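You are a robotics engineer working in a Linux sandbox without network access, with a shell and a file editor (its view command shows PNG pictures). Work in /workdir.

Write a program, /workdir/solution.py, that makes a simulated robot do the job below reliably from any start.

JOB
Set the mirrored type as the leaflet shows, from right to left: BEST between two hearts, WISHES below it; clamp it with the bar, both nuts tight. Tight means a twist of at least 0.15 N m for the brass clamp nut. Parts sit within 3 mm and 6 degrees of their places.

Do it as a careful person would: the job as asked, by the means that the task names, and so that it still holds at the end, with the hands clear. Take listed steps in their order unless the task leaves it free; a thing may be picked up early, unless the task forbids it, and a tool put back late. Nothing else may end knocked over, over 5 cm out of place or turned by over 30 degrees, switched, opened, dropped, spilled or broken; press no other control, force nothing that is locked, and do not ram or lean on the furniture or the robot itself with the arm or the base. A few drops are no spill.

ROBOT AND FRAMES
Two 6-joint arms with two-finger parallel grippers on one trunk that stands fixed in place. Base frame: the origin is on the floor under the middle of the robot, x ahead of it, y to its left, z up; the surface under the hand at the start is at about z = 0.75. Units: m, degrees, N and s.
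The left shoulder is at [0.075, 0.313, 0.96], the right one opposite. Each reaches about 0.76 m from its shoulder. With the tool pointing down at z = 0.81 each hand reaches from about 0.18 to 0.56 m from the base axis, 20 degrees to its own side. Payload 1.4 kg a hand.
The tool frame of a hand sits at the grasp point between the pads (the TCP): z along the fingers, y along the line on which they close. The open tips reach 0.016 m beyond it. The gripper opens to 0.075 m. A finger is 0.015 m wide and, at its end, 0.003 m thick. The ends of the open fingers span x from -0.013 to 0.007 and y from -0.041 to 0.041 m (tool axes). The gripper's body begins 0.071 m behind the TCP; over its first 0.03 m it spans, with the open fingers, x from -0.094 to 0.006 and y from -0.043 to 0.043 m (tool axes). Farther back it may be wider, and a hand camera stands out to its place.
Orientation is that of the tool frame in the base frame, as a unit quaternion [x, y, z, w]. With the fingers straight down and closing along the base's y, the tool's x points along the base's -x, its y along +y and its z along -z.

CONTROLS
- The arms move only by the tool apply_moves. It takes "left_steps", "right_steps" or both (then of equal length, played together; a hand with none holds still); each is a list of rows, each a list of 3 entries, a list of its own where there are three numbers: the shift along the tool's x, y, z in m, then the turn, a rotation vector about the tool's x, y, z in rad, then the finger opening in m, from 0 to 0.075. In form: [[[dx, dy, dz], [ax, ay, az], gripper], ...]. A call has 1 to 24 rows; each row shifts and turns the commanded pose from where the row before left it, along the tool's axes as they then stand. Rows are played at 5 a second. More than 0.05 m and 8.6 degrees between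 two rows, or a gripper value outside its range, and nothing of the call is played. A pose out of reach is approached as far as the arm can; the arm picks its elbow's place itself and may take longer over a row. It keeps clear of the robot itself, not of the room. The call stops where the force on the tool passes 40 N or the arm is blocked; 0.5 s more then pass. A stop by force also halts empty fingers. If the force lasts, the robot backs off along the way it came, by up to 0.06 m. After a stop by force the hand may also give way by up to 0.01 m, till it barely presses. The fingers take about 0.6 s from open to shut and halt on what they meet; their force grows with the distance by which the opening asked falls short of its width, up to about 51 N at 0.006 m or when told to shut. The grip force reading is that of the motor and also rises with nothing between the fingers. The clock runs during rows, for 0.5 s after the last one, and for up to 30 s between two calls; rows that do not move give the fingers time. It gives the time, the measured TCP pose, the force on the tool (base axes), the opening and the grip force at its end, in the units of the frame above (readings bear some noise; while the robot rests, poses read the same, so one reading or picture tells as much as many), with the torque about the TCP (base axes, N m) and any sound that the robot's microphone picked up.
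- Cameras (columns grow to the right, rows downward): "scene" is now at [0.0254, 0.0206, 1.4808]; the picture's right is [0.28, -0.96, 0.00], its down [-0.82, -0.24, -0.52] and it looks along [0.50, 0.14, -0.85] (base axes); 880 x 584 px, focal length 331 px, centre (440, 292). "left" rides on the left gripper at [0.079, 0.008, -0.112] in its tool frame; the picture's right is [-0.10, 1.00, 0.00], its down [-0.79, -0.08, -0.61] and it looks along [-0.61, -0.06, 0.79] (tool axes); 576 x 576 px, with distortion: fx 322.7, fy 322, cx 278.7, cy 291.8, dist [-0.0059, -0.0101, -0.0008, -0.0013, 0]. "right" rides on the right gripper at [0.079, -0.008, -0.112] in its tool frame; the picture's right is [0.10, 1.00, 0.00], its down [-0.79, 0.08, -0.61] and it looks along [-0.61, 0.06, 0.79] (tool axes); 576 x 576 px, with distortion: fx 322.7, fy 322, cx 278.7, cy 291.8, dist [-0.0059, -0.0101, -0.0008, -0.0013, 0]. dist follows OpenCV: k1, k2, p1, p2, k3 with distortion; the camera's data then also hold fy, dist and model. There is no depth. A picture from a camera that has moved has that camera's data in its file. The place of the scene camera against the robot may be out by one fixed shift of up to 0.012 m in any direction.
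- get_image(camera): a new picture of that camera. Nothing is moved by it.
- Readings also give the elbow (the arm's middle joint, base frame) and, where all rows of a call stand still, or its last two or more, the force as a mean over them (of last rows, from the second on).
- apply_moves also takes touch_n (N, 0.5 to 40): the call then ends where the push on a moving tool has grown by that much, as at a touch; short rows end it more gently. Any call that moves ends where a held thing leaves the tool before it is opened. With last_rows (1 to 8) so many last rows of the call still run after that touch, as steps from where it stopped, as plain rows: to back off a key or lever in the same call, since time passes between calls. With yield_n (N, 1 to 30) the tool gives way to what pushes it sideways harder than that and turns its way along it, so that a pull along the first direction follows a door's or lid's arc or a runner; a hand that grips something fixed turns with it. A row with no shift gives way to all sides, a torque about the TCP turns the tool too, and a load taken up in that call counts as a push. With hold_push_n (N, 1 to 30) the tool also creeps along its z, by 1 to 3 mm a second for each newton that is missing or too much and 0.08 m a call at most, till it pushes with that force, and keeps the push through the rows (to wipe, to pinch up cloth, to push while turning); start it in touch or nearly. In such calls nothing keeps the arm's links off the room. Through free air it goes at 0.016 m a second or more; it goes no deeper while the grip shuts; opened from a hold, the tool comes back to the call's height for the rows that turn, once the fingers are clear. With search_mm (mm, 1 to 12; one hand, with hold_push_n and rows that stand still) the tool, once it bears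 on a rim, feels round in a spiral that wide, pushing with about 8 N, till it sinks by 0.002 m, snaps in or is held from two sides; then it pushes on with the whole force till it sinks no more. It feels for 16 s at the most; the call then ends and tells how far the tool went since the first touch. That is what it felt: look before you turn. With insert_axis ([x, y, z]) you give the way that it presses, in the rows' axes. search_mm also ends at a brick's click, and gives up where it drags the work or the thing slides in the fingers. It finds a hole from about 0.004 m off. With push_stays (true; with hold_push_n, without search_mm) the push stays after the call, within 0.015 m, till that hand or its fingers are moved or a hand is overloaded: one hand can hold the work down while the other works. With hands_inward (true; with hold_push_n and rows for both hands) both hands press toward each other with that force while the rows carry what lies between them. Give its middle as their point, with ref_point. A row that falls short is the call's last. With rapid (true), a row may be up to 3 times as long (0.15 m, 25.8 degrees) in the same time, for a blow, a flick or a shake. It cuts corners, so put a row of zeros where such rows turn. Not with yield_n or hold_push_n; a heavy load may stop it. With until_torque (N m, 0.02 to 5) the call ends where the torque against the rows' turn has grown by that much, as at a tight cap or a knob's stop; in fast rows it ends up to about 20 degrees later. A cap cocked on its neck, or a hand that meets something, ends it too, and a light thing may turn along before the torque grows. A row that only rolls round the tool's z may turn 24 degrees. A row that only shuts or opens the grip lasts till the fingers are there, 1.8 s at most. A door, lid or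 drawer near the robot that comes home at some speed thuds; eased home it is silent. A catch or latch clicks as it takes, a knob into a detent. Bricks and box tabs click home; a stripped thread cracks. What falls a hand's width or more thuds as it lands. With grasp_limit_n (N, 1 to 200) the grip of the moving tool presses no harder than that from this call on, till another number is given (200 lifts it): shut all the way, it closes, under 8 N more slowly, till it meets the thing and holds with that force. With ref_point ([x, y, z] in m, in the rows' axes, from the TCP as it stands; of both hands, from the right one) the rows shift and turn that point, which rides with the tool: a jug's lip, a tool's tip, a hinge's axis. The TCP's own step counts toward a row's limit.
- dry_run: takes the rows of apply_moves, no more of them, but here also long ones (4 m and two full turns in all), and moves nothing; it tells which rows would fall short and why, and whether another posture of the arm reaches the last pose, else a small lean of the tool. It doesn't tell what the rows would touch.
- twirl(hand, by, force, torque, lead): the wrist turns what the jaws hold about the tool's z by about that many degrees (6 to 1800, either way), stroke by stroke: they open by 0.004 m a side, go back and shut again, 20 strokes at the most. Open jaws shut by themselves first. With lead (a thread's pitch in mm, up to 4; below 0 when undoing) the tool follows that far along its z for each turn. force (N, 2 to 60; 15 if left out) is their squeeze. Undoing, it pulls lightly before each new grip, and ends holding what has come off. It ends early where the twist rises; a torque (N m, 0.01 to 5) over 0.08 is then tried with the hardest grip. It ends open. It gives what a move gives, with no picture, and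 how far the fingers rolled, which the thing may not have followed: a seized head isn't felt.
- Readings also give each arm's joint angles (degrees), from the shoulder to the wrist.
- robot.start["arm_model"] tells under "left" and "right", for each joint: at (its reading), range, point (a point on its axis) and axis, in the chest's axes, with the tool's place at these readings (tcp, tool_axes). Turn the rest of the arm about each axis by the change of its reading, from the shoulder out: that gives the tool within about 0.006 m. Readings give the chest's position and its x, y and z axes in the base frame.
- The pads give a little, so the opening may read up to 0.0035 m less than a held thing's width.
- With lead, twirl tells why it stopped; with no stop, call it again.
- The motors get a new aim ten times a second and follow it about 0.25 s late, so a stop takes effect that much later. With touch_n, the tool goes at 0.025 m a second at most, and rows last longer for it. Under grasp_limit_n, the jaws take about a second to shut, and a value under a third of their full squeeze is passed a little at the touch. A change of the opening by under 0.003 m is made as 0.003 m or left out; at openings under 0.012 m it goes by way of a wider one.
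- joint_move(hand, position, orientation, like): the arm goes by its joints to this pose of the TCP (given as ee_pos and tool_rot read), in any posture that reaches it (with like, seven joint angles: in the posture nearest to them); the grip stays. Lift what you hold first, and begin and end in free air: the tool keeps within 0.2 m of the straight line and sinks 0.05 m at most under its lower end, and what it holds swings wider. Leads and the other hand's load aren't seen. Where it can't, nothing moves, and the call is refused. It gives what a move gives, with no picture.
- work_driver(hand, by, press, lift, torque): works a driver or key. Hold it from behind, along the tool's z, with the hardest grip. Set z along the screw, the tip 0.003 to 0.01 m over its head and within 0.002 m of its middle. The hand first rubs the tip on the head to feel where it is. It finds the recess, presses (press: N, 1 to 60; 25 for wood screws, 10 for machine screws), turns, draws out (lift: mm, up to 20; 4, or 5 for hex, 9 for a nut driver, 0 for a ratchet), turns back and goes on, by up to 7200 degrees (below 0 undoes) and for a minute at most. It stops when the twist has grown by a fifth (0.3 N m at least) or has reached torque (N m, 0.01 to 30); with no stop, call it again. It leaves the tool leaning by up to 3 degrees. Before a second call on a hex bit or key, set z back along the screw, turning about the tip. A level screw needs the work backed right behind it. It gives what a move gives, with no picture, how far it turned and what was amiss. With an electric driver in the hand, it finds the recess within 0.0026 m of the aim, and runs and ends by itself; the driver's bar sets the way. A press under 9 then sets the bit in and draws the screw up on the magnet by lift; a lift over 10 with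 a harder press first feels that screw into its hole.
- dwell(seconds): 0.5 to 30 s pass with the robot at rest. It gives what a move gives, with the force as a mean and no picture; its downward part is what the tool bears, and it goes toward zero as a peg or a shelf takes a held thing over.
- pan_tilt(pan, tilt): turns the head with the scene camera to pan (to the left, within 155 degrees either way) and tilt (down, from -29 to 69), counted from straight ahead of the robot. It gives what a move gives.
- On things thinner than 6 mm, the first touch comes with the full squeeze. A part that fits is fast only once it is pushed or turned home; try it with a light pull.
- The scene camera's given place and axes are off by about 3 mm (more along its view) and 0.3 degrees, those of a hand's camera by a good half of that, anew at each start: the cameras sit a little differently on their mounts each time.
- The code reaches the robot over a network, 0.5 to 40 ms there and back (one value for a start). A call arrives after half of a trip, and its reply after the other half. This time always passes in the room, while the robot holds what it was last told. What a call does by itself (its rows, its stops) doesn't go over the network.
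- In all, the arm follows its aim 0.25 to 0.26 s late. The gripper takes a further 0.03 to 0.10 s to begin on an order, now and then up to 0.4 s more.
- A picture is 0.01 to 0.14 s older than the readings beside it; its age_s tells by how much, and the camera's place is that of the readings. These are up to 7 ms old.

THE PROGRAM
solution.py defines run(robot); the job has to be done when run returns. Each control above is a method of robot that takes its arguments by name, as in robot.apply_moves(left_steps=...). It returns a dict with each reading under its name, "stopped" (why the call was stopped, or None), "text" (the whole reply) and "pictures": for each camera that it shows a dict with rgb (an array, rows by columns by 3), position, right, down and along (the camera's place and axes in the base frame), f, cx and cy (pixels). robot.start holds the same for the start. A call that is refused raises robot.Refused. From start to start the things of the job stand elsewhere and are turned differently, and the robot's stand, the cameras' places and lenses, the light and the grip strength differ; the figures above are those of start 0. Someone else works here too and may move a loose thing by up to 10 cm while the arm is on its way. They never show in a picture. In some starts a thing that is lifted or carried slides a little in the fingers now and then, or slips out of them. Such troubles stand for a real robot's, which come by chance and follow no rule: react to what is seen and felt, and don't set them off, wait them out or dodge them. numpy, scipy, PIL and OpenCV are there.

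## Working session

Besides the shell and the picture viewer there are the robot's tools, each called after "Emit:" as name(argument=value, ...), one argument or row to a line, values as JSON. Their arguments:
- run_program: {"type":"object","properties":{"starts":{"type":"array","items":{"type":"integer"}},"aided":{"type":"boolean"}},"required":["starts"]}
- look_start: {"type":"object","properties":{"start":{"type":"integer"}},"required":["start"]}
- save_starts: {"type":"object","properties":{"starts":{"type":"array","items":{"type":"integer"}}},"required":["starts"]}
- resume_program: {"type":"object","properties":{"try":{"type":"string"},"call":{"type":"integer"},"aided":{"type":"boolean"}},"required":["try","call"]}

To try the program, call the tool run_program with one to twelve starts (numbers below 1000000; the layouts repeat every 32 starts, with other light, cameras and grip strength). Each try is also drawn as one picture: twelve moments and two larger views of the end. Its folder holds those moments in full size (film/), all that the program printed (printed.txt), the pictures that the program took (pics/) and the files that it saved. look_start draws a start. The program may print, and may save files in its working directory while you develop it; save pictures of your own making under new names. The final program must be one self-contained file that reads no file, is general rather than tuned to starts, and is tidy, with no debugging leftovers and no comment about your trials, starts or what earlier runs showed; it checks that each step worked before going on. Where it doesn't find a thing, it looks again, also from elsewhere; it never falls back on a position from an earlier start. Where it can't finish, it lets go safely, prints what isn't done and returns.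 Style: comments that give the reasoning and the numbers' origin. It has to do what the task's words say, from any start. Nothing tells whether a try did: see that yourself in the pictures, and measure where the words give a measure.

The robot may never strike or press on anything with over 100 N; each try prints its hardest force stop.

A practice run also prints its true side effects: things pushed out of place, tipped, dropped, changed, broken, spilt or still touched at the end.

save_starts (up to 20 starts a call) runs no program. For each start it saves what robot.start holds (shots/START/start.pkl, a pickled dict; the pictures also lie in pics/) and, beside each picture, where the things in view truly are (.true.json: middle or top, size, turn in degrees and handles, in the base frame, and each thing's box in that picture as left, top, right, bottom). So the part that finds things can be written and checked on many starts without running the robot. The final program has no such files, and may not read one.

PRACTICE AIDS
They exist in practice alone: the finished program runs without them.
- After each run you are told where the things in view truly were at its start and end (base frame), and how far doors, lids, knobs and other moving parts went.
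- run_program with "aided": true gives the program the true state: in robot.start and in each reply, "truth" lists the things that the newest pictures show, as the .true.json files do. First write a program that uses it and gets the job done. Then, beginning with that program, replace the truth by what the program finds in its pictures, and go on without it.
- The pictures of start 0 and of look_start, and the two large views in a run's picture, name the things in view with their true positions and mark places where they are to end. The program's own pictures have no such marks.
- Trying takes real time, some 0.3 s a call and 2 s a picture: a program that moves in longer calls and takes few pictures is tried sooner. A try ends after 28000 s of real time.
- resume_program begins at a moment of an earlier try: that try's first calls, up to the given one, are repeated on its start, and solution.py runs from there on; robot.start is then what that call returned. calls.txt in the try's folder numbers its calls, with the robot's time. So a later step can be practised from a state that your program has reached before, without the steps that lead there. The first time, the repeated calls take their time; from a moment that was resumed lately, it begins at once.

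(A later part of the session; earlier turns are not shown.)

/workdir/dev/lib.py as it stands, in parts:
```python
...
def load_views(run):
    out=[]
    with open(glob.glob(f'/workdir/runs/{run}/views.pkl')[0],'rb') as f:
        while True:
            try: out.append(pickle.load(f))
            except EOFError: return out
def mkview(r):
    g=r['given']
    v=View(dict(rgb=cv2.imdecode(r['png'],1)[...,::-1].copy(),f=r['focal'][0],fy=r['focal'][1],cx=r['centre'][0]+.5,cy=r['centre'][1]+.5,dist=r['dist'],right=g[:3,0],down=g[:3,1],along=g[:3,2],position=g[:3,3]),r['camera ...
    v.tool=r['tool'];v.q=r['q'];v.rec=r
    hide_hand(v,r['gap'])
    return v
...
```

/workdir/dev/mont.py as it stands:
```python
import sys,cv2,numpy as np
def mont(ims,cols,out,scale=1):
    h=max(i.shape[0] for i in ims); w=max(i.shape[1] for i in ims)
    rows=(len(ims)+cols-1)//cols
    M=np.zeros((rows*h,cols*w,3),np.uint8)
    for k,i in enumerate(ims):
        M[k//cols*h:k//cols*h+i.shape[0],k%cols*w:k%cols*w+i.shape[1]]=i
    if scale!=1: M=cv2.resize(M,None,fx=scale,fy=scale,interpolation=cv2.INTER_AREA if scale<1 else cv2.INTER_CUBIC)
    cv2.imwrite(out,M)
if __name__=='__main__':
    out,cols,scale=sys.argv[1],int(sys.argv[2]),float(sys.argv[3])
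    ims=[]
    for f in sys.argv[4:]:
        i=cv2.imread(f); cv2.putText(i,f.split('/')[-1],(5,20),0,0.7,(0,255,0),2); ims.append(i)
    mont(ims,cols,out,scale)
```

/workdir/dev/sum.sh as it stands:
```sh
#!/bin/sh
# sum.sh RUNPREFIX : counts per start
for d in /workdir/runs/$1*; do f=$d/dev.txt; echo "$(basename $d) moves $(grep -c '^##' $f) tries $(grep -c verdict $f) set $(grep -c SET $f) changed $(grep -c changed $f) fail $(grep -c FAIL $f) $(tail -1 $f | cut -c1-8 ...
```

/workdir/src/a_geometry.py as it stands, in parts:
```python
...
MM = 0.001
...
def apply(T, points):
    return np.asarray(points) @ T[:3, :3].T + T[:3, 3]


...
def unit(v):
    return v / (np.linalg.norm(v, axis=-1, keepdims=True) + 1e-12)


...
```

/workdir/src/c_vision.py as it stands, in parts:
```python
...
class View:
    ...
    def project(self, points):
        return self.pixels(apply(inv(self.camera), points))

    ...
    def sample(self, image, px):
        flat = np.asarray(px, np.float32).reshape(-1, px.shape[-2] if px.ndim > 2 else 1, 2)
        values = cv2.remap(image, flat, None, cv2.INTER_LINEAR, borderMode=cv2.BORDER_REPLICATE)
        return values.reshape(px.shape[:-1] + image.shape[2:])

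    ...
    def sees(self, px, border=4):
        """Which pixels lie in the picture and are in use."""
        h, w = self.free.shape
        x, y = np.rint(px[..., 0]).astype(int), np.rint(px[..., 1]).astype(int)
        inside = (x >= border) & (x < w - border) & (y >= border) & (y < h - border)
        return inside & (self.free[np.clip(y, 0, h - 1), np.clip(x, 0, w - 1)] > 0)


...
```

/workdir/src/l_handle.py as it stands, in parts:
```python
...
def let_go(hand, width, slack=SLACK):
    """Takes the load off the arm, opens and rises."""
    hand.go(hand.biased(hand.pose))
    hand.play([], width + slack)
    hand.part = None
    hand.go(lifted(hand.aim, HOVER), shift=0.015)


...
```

```bash
cd /workdir/dev; cat > ins.py <<'E'
import sys,glob,re
def nums(s): return [float(x) for x in re.findall(r'-?\d+\.?\d*',s)]
only=len(sys.argv)>2
tot=[0,0]
for f in sorted(glob.glob(f'../runs/{sys.argv[1]}*/dev.txt')):
    k=0;rows=[];cur={}
    for l in open(f):
        l=l.strip()
        if l.startswith('##'): head=l.split()[1]+' '+('L' if ' left ' in l else 'R');n=0;rows=[]
        for key in ('hover','land','corner','press','verdict'):
            if l.startswith(key): cur[key]=nums(l)
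        if l.startswith('verdict'):
            F=lambda v:' '.join('%5.1f'%x for x in v)
            rows.append('%.2f|%s |%s |%s r%s |%s'%(cur['hover'][0],F(cur['land'][:3]),F(cur['corner'][:3]),F(cur['press'][:3]),F(cur['press'][3:6]),F(cur['verdict'])))
        if (l.startswith('SET') or l.startswith('FAIL')) and rows:
            tot[0]+=1;tot[1]+=len(rows)==1 and l.startswith('SET')
            if len(rows)>1 or not only or l.startswith('FAIL'):
                for r in rows[:3]: print(f.split('start')[1].split('/')[0],'k%-2d'%k,head.ljust(7),r)
                print('     ',len(rows),l[:70])
            k+=l.startswith('SET');rows=[]
print('first time',tot[::-1])
E
python3 ins.py 017 bad
```

```text
0 k4  T L     0.75|  3.1  -2.4  -2.9 | -3.7   2.8  -5.2 | -1.7  -1.0  -2.2 r -0.5   0.3   0.2 | -0.2  -0.3   4.0   2.4
0 k4  T L     0.78|  1.6  -2.5  -2.7 | -4.2   3.0  -3.6 | -3.0  -1.0  -4.5 r -0.9   0.1  -0.2 | -0.3   0.3   1.3   0.6
      2 SET 4 [('t', [0, 0, 0], 0, -89.0)]
0 k5  heart L 0.72|  2.5  -1.4  -3.0 | -2.4   4.8  -4.9 | -1.2   1.9  -6.2 r -0.3   0.3   0.4 | -0.5   2.1  -0.1   2.1
0 k5  heart L 0.72|  1.5  -1.3  -4.4 | -2.2   5.8  -7.5 | -1.4   2.5  -7.3 r  0.2   0.7   0.5 | -0.4   2.0  -0.2   1.9
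      2 SET 5 [('heart', [-1, 1, 0], 0, -89.0)]
0 k10 E L     0.74|  3.3  -2.2   3.0 | -3.9   5.3  -0.7 | -1.9   3.7   2.7 r  0.5   0.2   0.3 | -0.1   3.6   8.6   1.3
0 k10 E L     0.79|  3.1  -2.4  -1.1 | -4.2   4.2  -3.7 | -1.9   1.4   0.2 r -0.1   0.8   0.3 |  0.1   1.8   7.0   2.2
0 k10 E L     0.79|  2.0  -1.1  -3.0 | -4.9   2.8  -2.3 | -2.8  -0.3  -0.8 r -0.4   0.8   0.5 | -0.2   1.2   6.1   2.3
      6 FAIL: the E block didn't go into its pocket
0 k10 E L     0.77|  2.8  -3.5  -2.8 | -4.6   2.6  -3.3 | -2.7  -0.3  -2.2 r -0.6   0.4   0.4 | -0.1   0.4   4.6   2.2
0 k10 E L     0.77|  0.3  -1.6  -4.2 | -4.2   2.8  -7.0 | -2.7  -0.2  -3.2 r -0.9   0.8   0.4 | -0.3   0.4   4.6   2.3
0 k10 E L     0.77|  1.0  -1.0  -3.8 | -5.0   2.3  -4.2 | -2.7  -0.9  -4.2 r -0.3   1.3   0.3 |  0.1   0.8   1.9   0.4
      3 SET 10 [('e', [-1, 1, 0], 0, -90.0)]
0 k11 S L     0.77|  2.3  -1.7  -3.5 | -3.8   3.3  -3.4 | -1.7  -0.3  -2.2 r -0.6   0.6   0.6 |  0.1   0.6   4.4   1.9
0 k11 S L     0.76|  2.7  -2.8  -3.4 | -4.3   3.8  -4.1 | -2.3   0.3  -3.1 r -1.0   1.2   0.3 | -0.1   0.6   4.1   1.7
0 k11 S L     0.76|  1.1  -0.3  -3.8 | -4.3   3.7  -4.5 | -2.6   0.2  -5.4 r  0.1   0.8   0.4 | -0.4  -0.1   2.4   1.4
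      3 SET 11 [('s', [-1, 1, 0], 0, -90.0)]
14 k2  E L     0.67|  3.2  -1.8  -1.0 | -2.3   5.5  -3.1 |  0.2   2.8  -1.4 r  0.3   0.2   0.7 | -0.0   7.6   5.8   2.6
14 k2  E L     0.71|  2.9  -2.3  -1.2 | -2.7   7.1  -3.3 | -0.2   3.3  -1.6 r  0.6   0.5   0.5 |  0.0   6.3   5.8   3.0
14 k2  E L     0.71|  1.6  -0.2  -1.7 | -3.5   6.3  -3.7 | -1.2   2.1  -2.0 r  0.2   0.2   0.4 |  0.0   6.1   5.6   3.0
      4 SET 2 [('e', [-1, 0, 0], 0, -90.0)]
14 k4  T L     0.72|  3.7  -0.0   0.1 | -6.2   7.1  -1.7 | -3.9   3.4  -0.2 r  0.5   1.0   0.2 | -4.0   6.0   6.2   4.9
14 k4  T L     0.77|  1.6  -2.1  -1.2 |-12.1   8.4  -2.6 |-10.8   4.9  -0.0 r  0.9   2.5   0.4 | -9.9   7.5   6.6  10.1
14 k4  T L     0.77|  2.1  -1.8  -0.2 | -9.4   8.7  -2.2 | -8.2   4.4  -0.1 r  0.3   1.7   0.8 | -7.9   7.1   6.2   8.1
      4 SET 4 [('t', [-1, 1, 0], 0, -90.0)]
14 k10 E L     0.77|  3.1  -2.6  -2.2 | -1.0   2.4  -3.4 | -0.4  -1.6  -0.7 r -0.8   0.5   0.2 | -0.1   0.8   5.8   3.4
14 k10 E L     0.78|  1.7  -0.7  -5.4 | -0.1   3.0  -6.5 |  0.5  -0.8  -0.6 r -0.9   0.4   0.2 | -0.1   1.1   6.0   3.4
14 k10 E L     0.79|  1.6  -0.3  -5.4 | -0.2   3.3  -6.6 | -0.2  -0.2  -1.6 r -0.7   0.4   0.2 | -0.1   1.1   6.1   3.4
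      6 FAIL: the E block didn't go into its pocket
14 k11 S R     0.70|  1.6  -3.0  -2.3 | -4.9   4.6  -3.6 | -1.7   1.1  -5.9 r -0.2   0.6  -0.1 | -0.9   4.2   4.1   5.6
14 k11 S R     0.61|  4.6   8.6  -3.2 | -9.0  22.6  -1.9 | -3.5  16.1  -1.7 r  2.9   0.4   0.9 | -1.5  14.3   3.0  10.4
14 k11 S R     0.54|  3.4   4.8  -2.5 | -6.9   9.8  -1.5 | -2.0   3.8  -7.0 r  0.0  -0.1   0.7 | -0.2   3.5  -1.0   1.0
      3 FAIL: the right hand was stopped: stopped in row 3 (right hand): the h
2 k0  heart L 0.76|  2.4  -1.2  -1.4 |-13.2   8.6  -2.1 | -9.3   6.2  -1.1 r  1.1   1.7   0.8 | -9.5  10.5   5.3   9.9
2 k0  heart L 0.76|  2.1  -2.9  -1.4 | -4.7   9.8  -2.5 | -1.7   7.4  -0.8 r  1.1   0.7   0.5 | -0.6  11.1   5.3   3.6
2 k0  heart L 0.74|  0.8  -0.8  -1.1 | -4.0  14.2  -3.5 | -1.3  11.6  -0.8 r  1.9   0.7   1.1 | -0.3  15.2   5.8   5.9
      4 SET 0 [('heart', [-1, 0, 0], 0, -90.0)]
2 k1  B L     0.72|  3.6  -1.9  -0.2 | -3.0   3.4  -1.9 | -1.7   2.4  -1.0 r -0.3   0.9   0.1 | -0.6   7.6   5.3   2.8
2 k1  B L     0.75|  2.0  -2.5  -0.9 | -8.6   2.2  -2.0 | -5.4  -0.0  -0.9 r -0.2   1.2   0.3 | -4.8   5.8   6.1   6.1
2 k1  B L     0.75|  2.4  -0.6  -0.0 | -6.4   1.8  -1.3 | -5.2   0.7  -0.3 r -0.9   1.1   0.0 | -4.1   3.7   6.2   6.1
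      4 SET 1 [('b', [0, 0, 0], 0, -90.0)]
2 k2  E L     0.74|  1.9  -0.7  -1.4 | -3.9  11.1  -4.4 | -0.9   8.5  -1.9 r  1.3   0.6   0.7 | -0.3  13.4   5.2   3.8
2 k2  E L     0.72|  3.7  -3.3  -3.3 | -2.1  -0.2  -4.9 | -0.1  -2.4  -6.7 r -0.7   0.4   0.0 | -0.1  -1.1   1.0   1.5
      2 SET 2 [('e', [-1, 0, 0], 0, -90.0)]
2 k3  S R     0.76|  3.2  -3.9  -2.1 |-33.3  22.1  -0.2 |-14.7   8.2   1.6 r  1.4   2.1   1.2 |-13.8   7.5   6.4  16.6
2 k3  S R     0.69|  3.2  -2.3  -0.5 |-24.4  21.2   1.0 |-17.5  16.0   2.9 r  2.4   2.2   1.9 |-16.1  16.4   6.6  21.4
2 k3  S R     0.70|  3.3  -0.0  -0.3 | -6.8   7.3  -1.3 | -2.4   3.0  -4.4 r  0.2  -0.2  -0.0 | -0.0  -0.3  -0.2   0.3
      3 SET 3 [('s', [0, 0, 0], 0, -91.0)]
2 k7  I L     0.75|  3.5  -2.3  -0.1 | -5.8   4.6  -1.0 | -4.3   2.2   0.2 r  0.3   1.0   0.4 | -3.8   5.7   6.7   4.3
2 k7  I L     0.76|  1.4  -3.6  -2.2 | -3.4   0.2  -3.3 | -0.5  -1.7  -5.3 r -0.4   0.7  -0.2 | -0.4  -0.3   1.1   1.1
      2 SET 7 [('i', [0, 0, 0], 0, 90.0)]
2 k11 S L     0.77|  1.8  -3.1  -1.8 | -3.3   1.0  -2.2 | -1.2  -2.3  -1.6 r -1.1   0.5   0.2 | -0.0   0.8   5.3   2.2
2 k11 S L     0.76|  2.3  -2.2  -1.9 | -2.0   2.6  -2.5 | -0.1   0.1  -5.0 r -0.4   0.2   0.2 | -0.3   0.6   1.5   0.5
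      2 SET 11 [('s', [-1, 1, 0], 0, -90.0)]
7 k3  S R     0.74|  2.1  -2.5  -4.4 |-29.4  23.5   0.1 | -2.1  -0.7  -0.0 r  0.3   0.8  -0.2 | -3.8   0.7   6.2   6.5
7 k3  S R     0.75|  1.9  -3.6  -6.6 | -1.4   1.4  -6.5 |  0.1  -2.3  -6.7 r -0.4  -0.5  -0.3 | -0.5   0.7  -0.5   0.5
      2 SET 3 [('s', [0, 1, 0], 0, -90.0)]
7 k5  heart L 0.65|  5.3  -3.0   3.7 |  3.3   1.6   2.4 |  5.0  -1.7   5.0 r -1.7  -0.8  -0.1 |  4.2  -0.5  11.3   4.9
7 k5  heart L 0.68|  3.1  -3.1   1.9 | -2.4  -0.1   0.6 | -0.2  -3.3   3.0 r -2.3   1.0  -0.3 | -0.3  -1.5   9.0   0.2
7 k5  heart L 0.76|  5.2  -1.7   1.2 |  3.9   2.3   0.1 |  5.0  -1.0   2.4 r -1.3  -1.0   0.1 |  4.3   0.1   8.9   5.1
      4 FAIL: the left hand was stopped: stopped in row 3 (left hand): the hel
first time [27, 44]
```

```bash
cd /workdir; grep -h "found\|FAIL\|changed" runs/017_start7/dev.txt | head -3 | cut -c1-420;  grep -h "found\|FAIL\|changed" runs/017_start0/dev.txt runs/017_start2/dev.txt | cut -c1-420; cd dev; python3 show.py 017_start7 | tail -c 500; python3 -c "
from PIL import Image
import glob
print(sorted(glob.glob('../runs/017_start14/film/*'))[-3:])"
```

```text
   found [('E block', '0.68'), ('W block', '0.73'), ('S block', '0.67'), ('heart block', '0.72'), ('A block', '0.77'), ('N block', '0.73'), ('block', '0.84'), ('T block', '0.76'), ('nut', '0.77'), ('S block', '0.74'), ('I block', '0.76'), ('heart block', '0.59'), ('F block', '0.74'), ('H block', '0.73'), ('block', '0.76'), ('B block', '0.74'), ('nut', '0.75')]
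   FAIL: the left hand was stopped: stopped in row 3 (left hand): the held thing left the tool; the commanded pose is now the measured one
   changed: the E block lies otherwise than it seemed
   found [('A block', '0.81'), ('F block', '0.76'), ('E block', '0.80'), ('heart block', '0.70'), ('N block', '0.74'), ('E block', '0.80'), ('I block', '0.71'), ('block', '0.81'), ('nut', '0.76'), ('block', '0.77'), ('H block', '0.76'), ('block', '0.55'), ('nut', '0.75'), ('block', '0.78'), ('S block', '0.56'), ('S block', '0.73'), ('B block', '0.74'), ('nut', '0.58')]
   FAIL: the S block is no longer where it was
   found [('S block', '0.74')]
   changed: the S block lies otherwise than it seemed
   changed: the W block lies otherwise than it seemed
   FAIL: the E block didn't go into its pocket
   found [('B block', '0.80'), ('N block', '0.76'), ('A block', '0.74'), ('heart block', '0.82'), ('F block', '0.72'), ('I block', '0.73'), ('S block', '0.77'), ('block', '0.75'), ('heart block', '0.70'), ('nut', '0.56'), ('nut', '0.66'), ('H block', '0.81'), ('block', '0.83'), ('nut', '0.82'), ('block', '0.79'), ('block', '0.71'), ('T block', '0.75'), ('E block', '0.76'), ('nut', '0.73')]
   FAIL: the block is no longer where it was
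   found [('block', '0.75')]
   changed: the S block lies otherwise than it seemed
   changed: the E block lies otherwise than it seemed
0 survey l | 11 survey r | 23 take l | 25 set0 l | 27 take r | 29 set1 r | 31 take l | 33 set2 l | 35 take r | 37 set3 r | 41 take l | 43 set4 l | 45 take r | 47 put r | 49 take l | 51 set5 l | 59 take l | 61 put l | 63 take r | 64 take l | 65 survey l | 76 survey r | 88 take l | 89 survey l | 92 take l | 93 survey l | 96 take l | 102 survey l | 105
['../runs/017_start14/film/09_1003s.png', '../runs/017_start14/film/10_1172s.png', '../runs/017_start14/film/11_1378s.png']
```

```bash
cd /workdir/dev; python3 show.py 017_start14 | tr '|' '\n' | grep -n "set1[01]" ; python3 show.py 017_start7 88,92,96,97,98,99,100,101; cp /tmp/a.png /tmp/b.png
```

```text
42: 117 set10 l 
44: 133 set10 r 
46: 137 set11 r 
```

View /tmp/b.png

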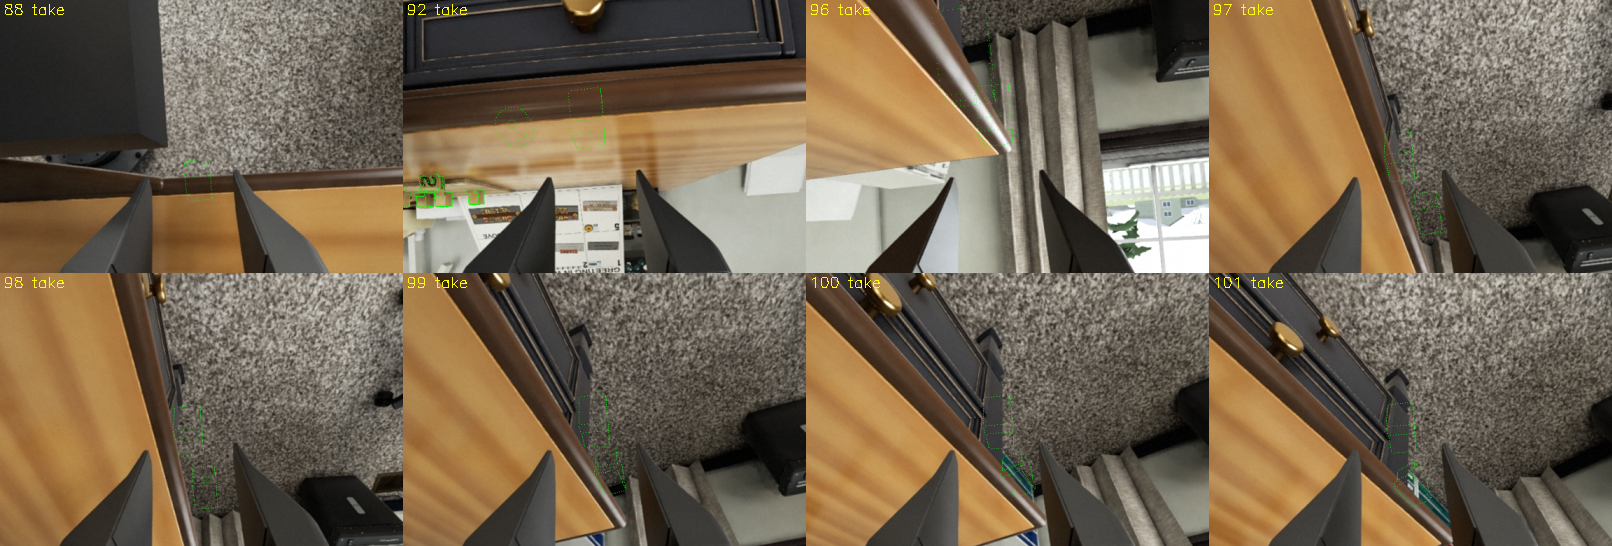

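```bash
cd /workdir/dev; python3 show.py 017_start14 117,118,131,132,134,137,141,143 zoom; python3 - <<'E'
import cv2
im=cv2.imread('/tmp/a.png');cv2.imwrite('/tmp/a.png',cv2.resize(im,None,fx=.85,fy=.85,interpolation=cv2.INTER_AREA))
from lib import *
R=load_views('017_start14')
for i in (117,125,130,133,135,137,140,142,144,150,170):
    print(i,[(t['name'].split()[1],(np.array(t['centre'])*1000).round().astype(int).tolist(),t['yaw'],t['tilt']) for t in R[i]['truth'] if 'centre' in t and 'block' in t['name'] and abs(t['centre'][0]-.482)<.01 and -.03<t['centre'][1]<.06])
E
```

```text
117 [('h', [482, 2, 780], -90.0, 0), ('e', [479, 31, 821], -89.0, 12), ('s', [482, -22, 780], -90.0, 0)]
125 [('h', [482, 2, 780], -90.0, 0), ('e', [478, 29, 797], -90.0, 5), ('s', [482, -22, 780], -90.0, 0)]
130 [('h', [482, 3, 780], -90.0, 0), ('s', [482, -22, 780], -90.0, 0)]
133 [('h', [482, 3, 780], -90.0, 0), ('e', [480, 27, 819], -90.0, 14), ('s', [482, -22, 780], -90.0, 0)]
135 [('h', [482, 3, 780], -90.0, 0), ('e', [482, 27, 780], -90.0, 0), ('s', [482, -22, 780], -90.0, 0)]
137 [('s', [483, 49, 824], -90.0, 10), ('h', [482, 3, 780], -90.0, 0), ('e', [482, 27, 780], -90.0, 0), ('s', [482, -22, 780], -90.0, 0)]
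140 [('h', [482, 3, 780], -90.0, 0), ('e', [482, 30, 779], -90.0, 71), ('s', [482, -22, 780], -90.0, 0)]
142 [('s', [482, 51, 780], -90.0, 2), ('h', [482, -4, 787], -90.0, 24), ('e', [481, 26, 782], 85.0, 92), ('s', [482, -25, 782], -90.0, 18)]
144 [('s', [481, 51, 781], -90.0, 5), ('h', [482, -3, 786], -90.0, 23), ('e', [480, 26, 781], 85.0, 90), ('s', [482, -24, 782], -90.0, 17)]
150 [('s', [481, 51, 781], -90.0, 5), ('h', [482, -3, 786], -90.0, 23), ('e', [480, 26, 781], 85.0, 90), ('s', [482, -24, 782], -90.0, 17)]
170 [('s', [481, 51, 781], -90.0, 5), ('h', [482, -3, 786], -90.0, 23), ('e', [480, 26, 781], 85.0, 90), ('s', [482, -24, 782], -90.0, 17)]
```

View /tmp/a.png

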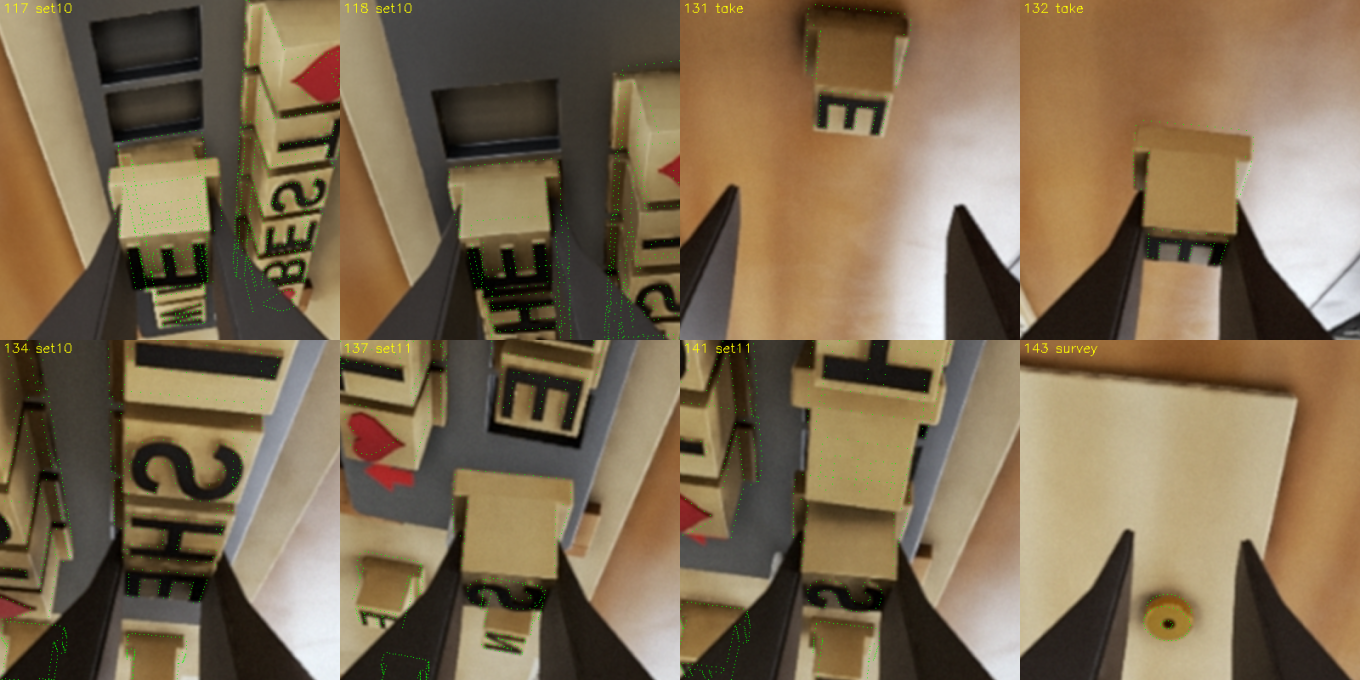

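```bash
cd /workdir
cd dev; cat > t39.py <<'E'
from lib import *
def rectified(run,xs,ys,z,res,n=2,tags=('survey',)):
    R=[r for r in load_views(run) if r['tag'].startswith(tags)];C=pickle.load(open(f'/workdir/runs/{run}/C.pkl','rb'))['C']
    X,Y=np.meshgrid(np.arange(xs[1],xs[0],-res),np.arange(ys[1],ys[0],-res),indexing='ij');P=apply(C,np.stack([X,Y,0*X+z],-1)*MM);c=P.mean((0,1))
    out=[]
    for r in R:
        d=r['camera'][:3,3]-c
        out.append((np.linalg.norm(d)/unit(d)[2]**2,r))
    ims=[]
    for _,r in sorted(out,key=lambda o:o[0]):
        v=mkview(r);px=v.project(P)
        if v.sees(px).mean()>.9: ims.append(v.sample(v.rgb[...,::-1].copy(),px))
        if len(ims)==n: break
    return ims
if __name__=='__main__':
  a=rectified('017_start0',(70,122),(-130,-40),4,.125,2,('survey','take','set'))+rectified('017_start2',(70,122),(40,130),4,.125,2,('survey','take','set'))
  cv2.imwrite('/tmp/a.png',np.vstack([np.hstack(a[:2]),np.hstack(a[2:])]))
E
python3 t39.py
```

```text
(no output)
```

View /tmp/a.png

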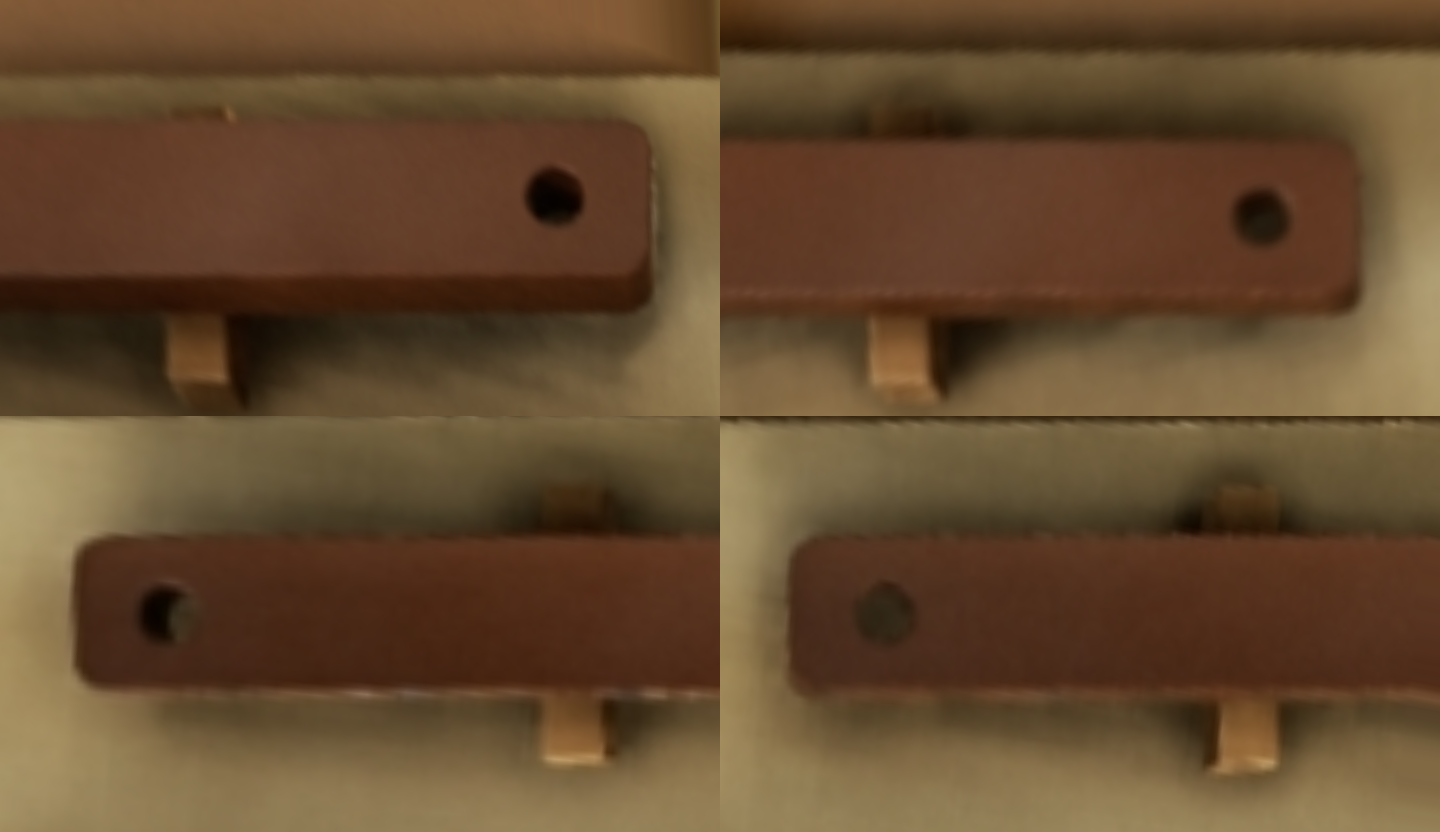

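```bash
cd /workdir; wc -l src/*.py dev/*.py | tail -60
```

```text
     7 dev/build.py
    54 dev/devlog.py
    21 dev/ins.py
    40 dev/lib.py
    15 dev/mont.py
    22 dev/show.py
     7 dev/survey.py
    18 dev/t1.py
     7 dev/t10.py
    14 dev/t11.py
    64 dev/t12.py
    11 dev/t13.py
    20 dev/t14.py
     7 dev/t15.py
    15 dev/t16.py
     7 dev/t17.py
    13 dev/t18.py
     7 dev/t19.py
    26 dev/t2.py
    12 dev/t20.py
    15 dev/t21.py
     5 dev/t22.py
     8 dev/t23.py
    12 dev/t24.py
    14 dev/t25.py
     7 dev/t26.py
    13 dev/t27.py
    19 dev/t28.py
    19 dev/t29.py
    23 dev/t3.py
    11 dev/t30.py
    17 dev/t31.py
    15 dev/t32.py
    24 dev/t33.py
     5 dev/t34.py
    28 dev/t35.py
    10 dev/t36.py
    20 dev/t37.py
    14 dev/t38.py
    17 dev/t39.py
    33 dev/t4.py
    49 dev/t5.py
    32 dev/t6.py
    29 dev/t7.py
    29 dev/t8.py
    13 dev/t9.py
    47 dev/x_collect.py
    43 dev/x_common.py
    20 dev/x_dry.py
    12 dev/x_grip.py
    34 dev/x_hyst.py
    98 dev/x_ins.py
    64 dev/x_ins2.py
    63 dev/x_ins3.py
     9 dev/x_main.py
    18 dev/x_osc.py
    16 dev/x_stiff.py
    38 dev/x_survey.py
    10 dev/x_survey2.py
  3044 total
```

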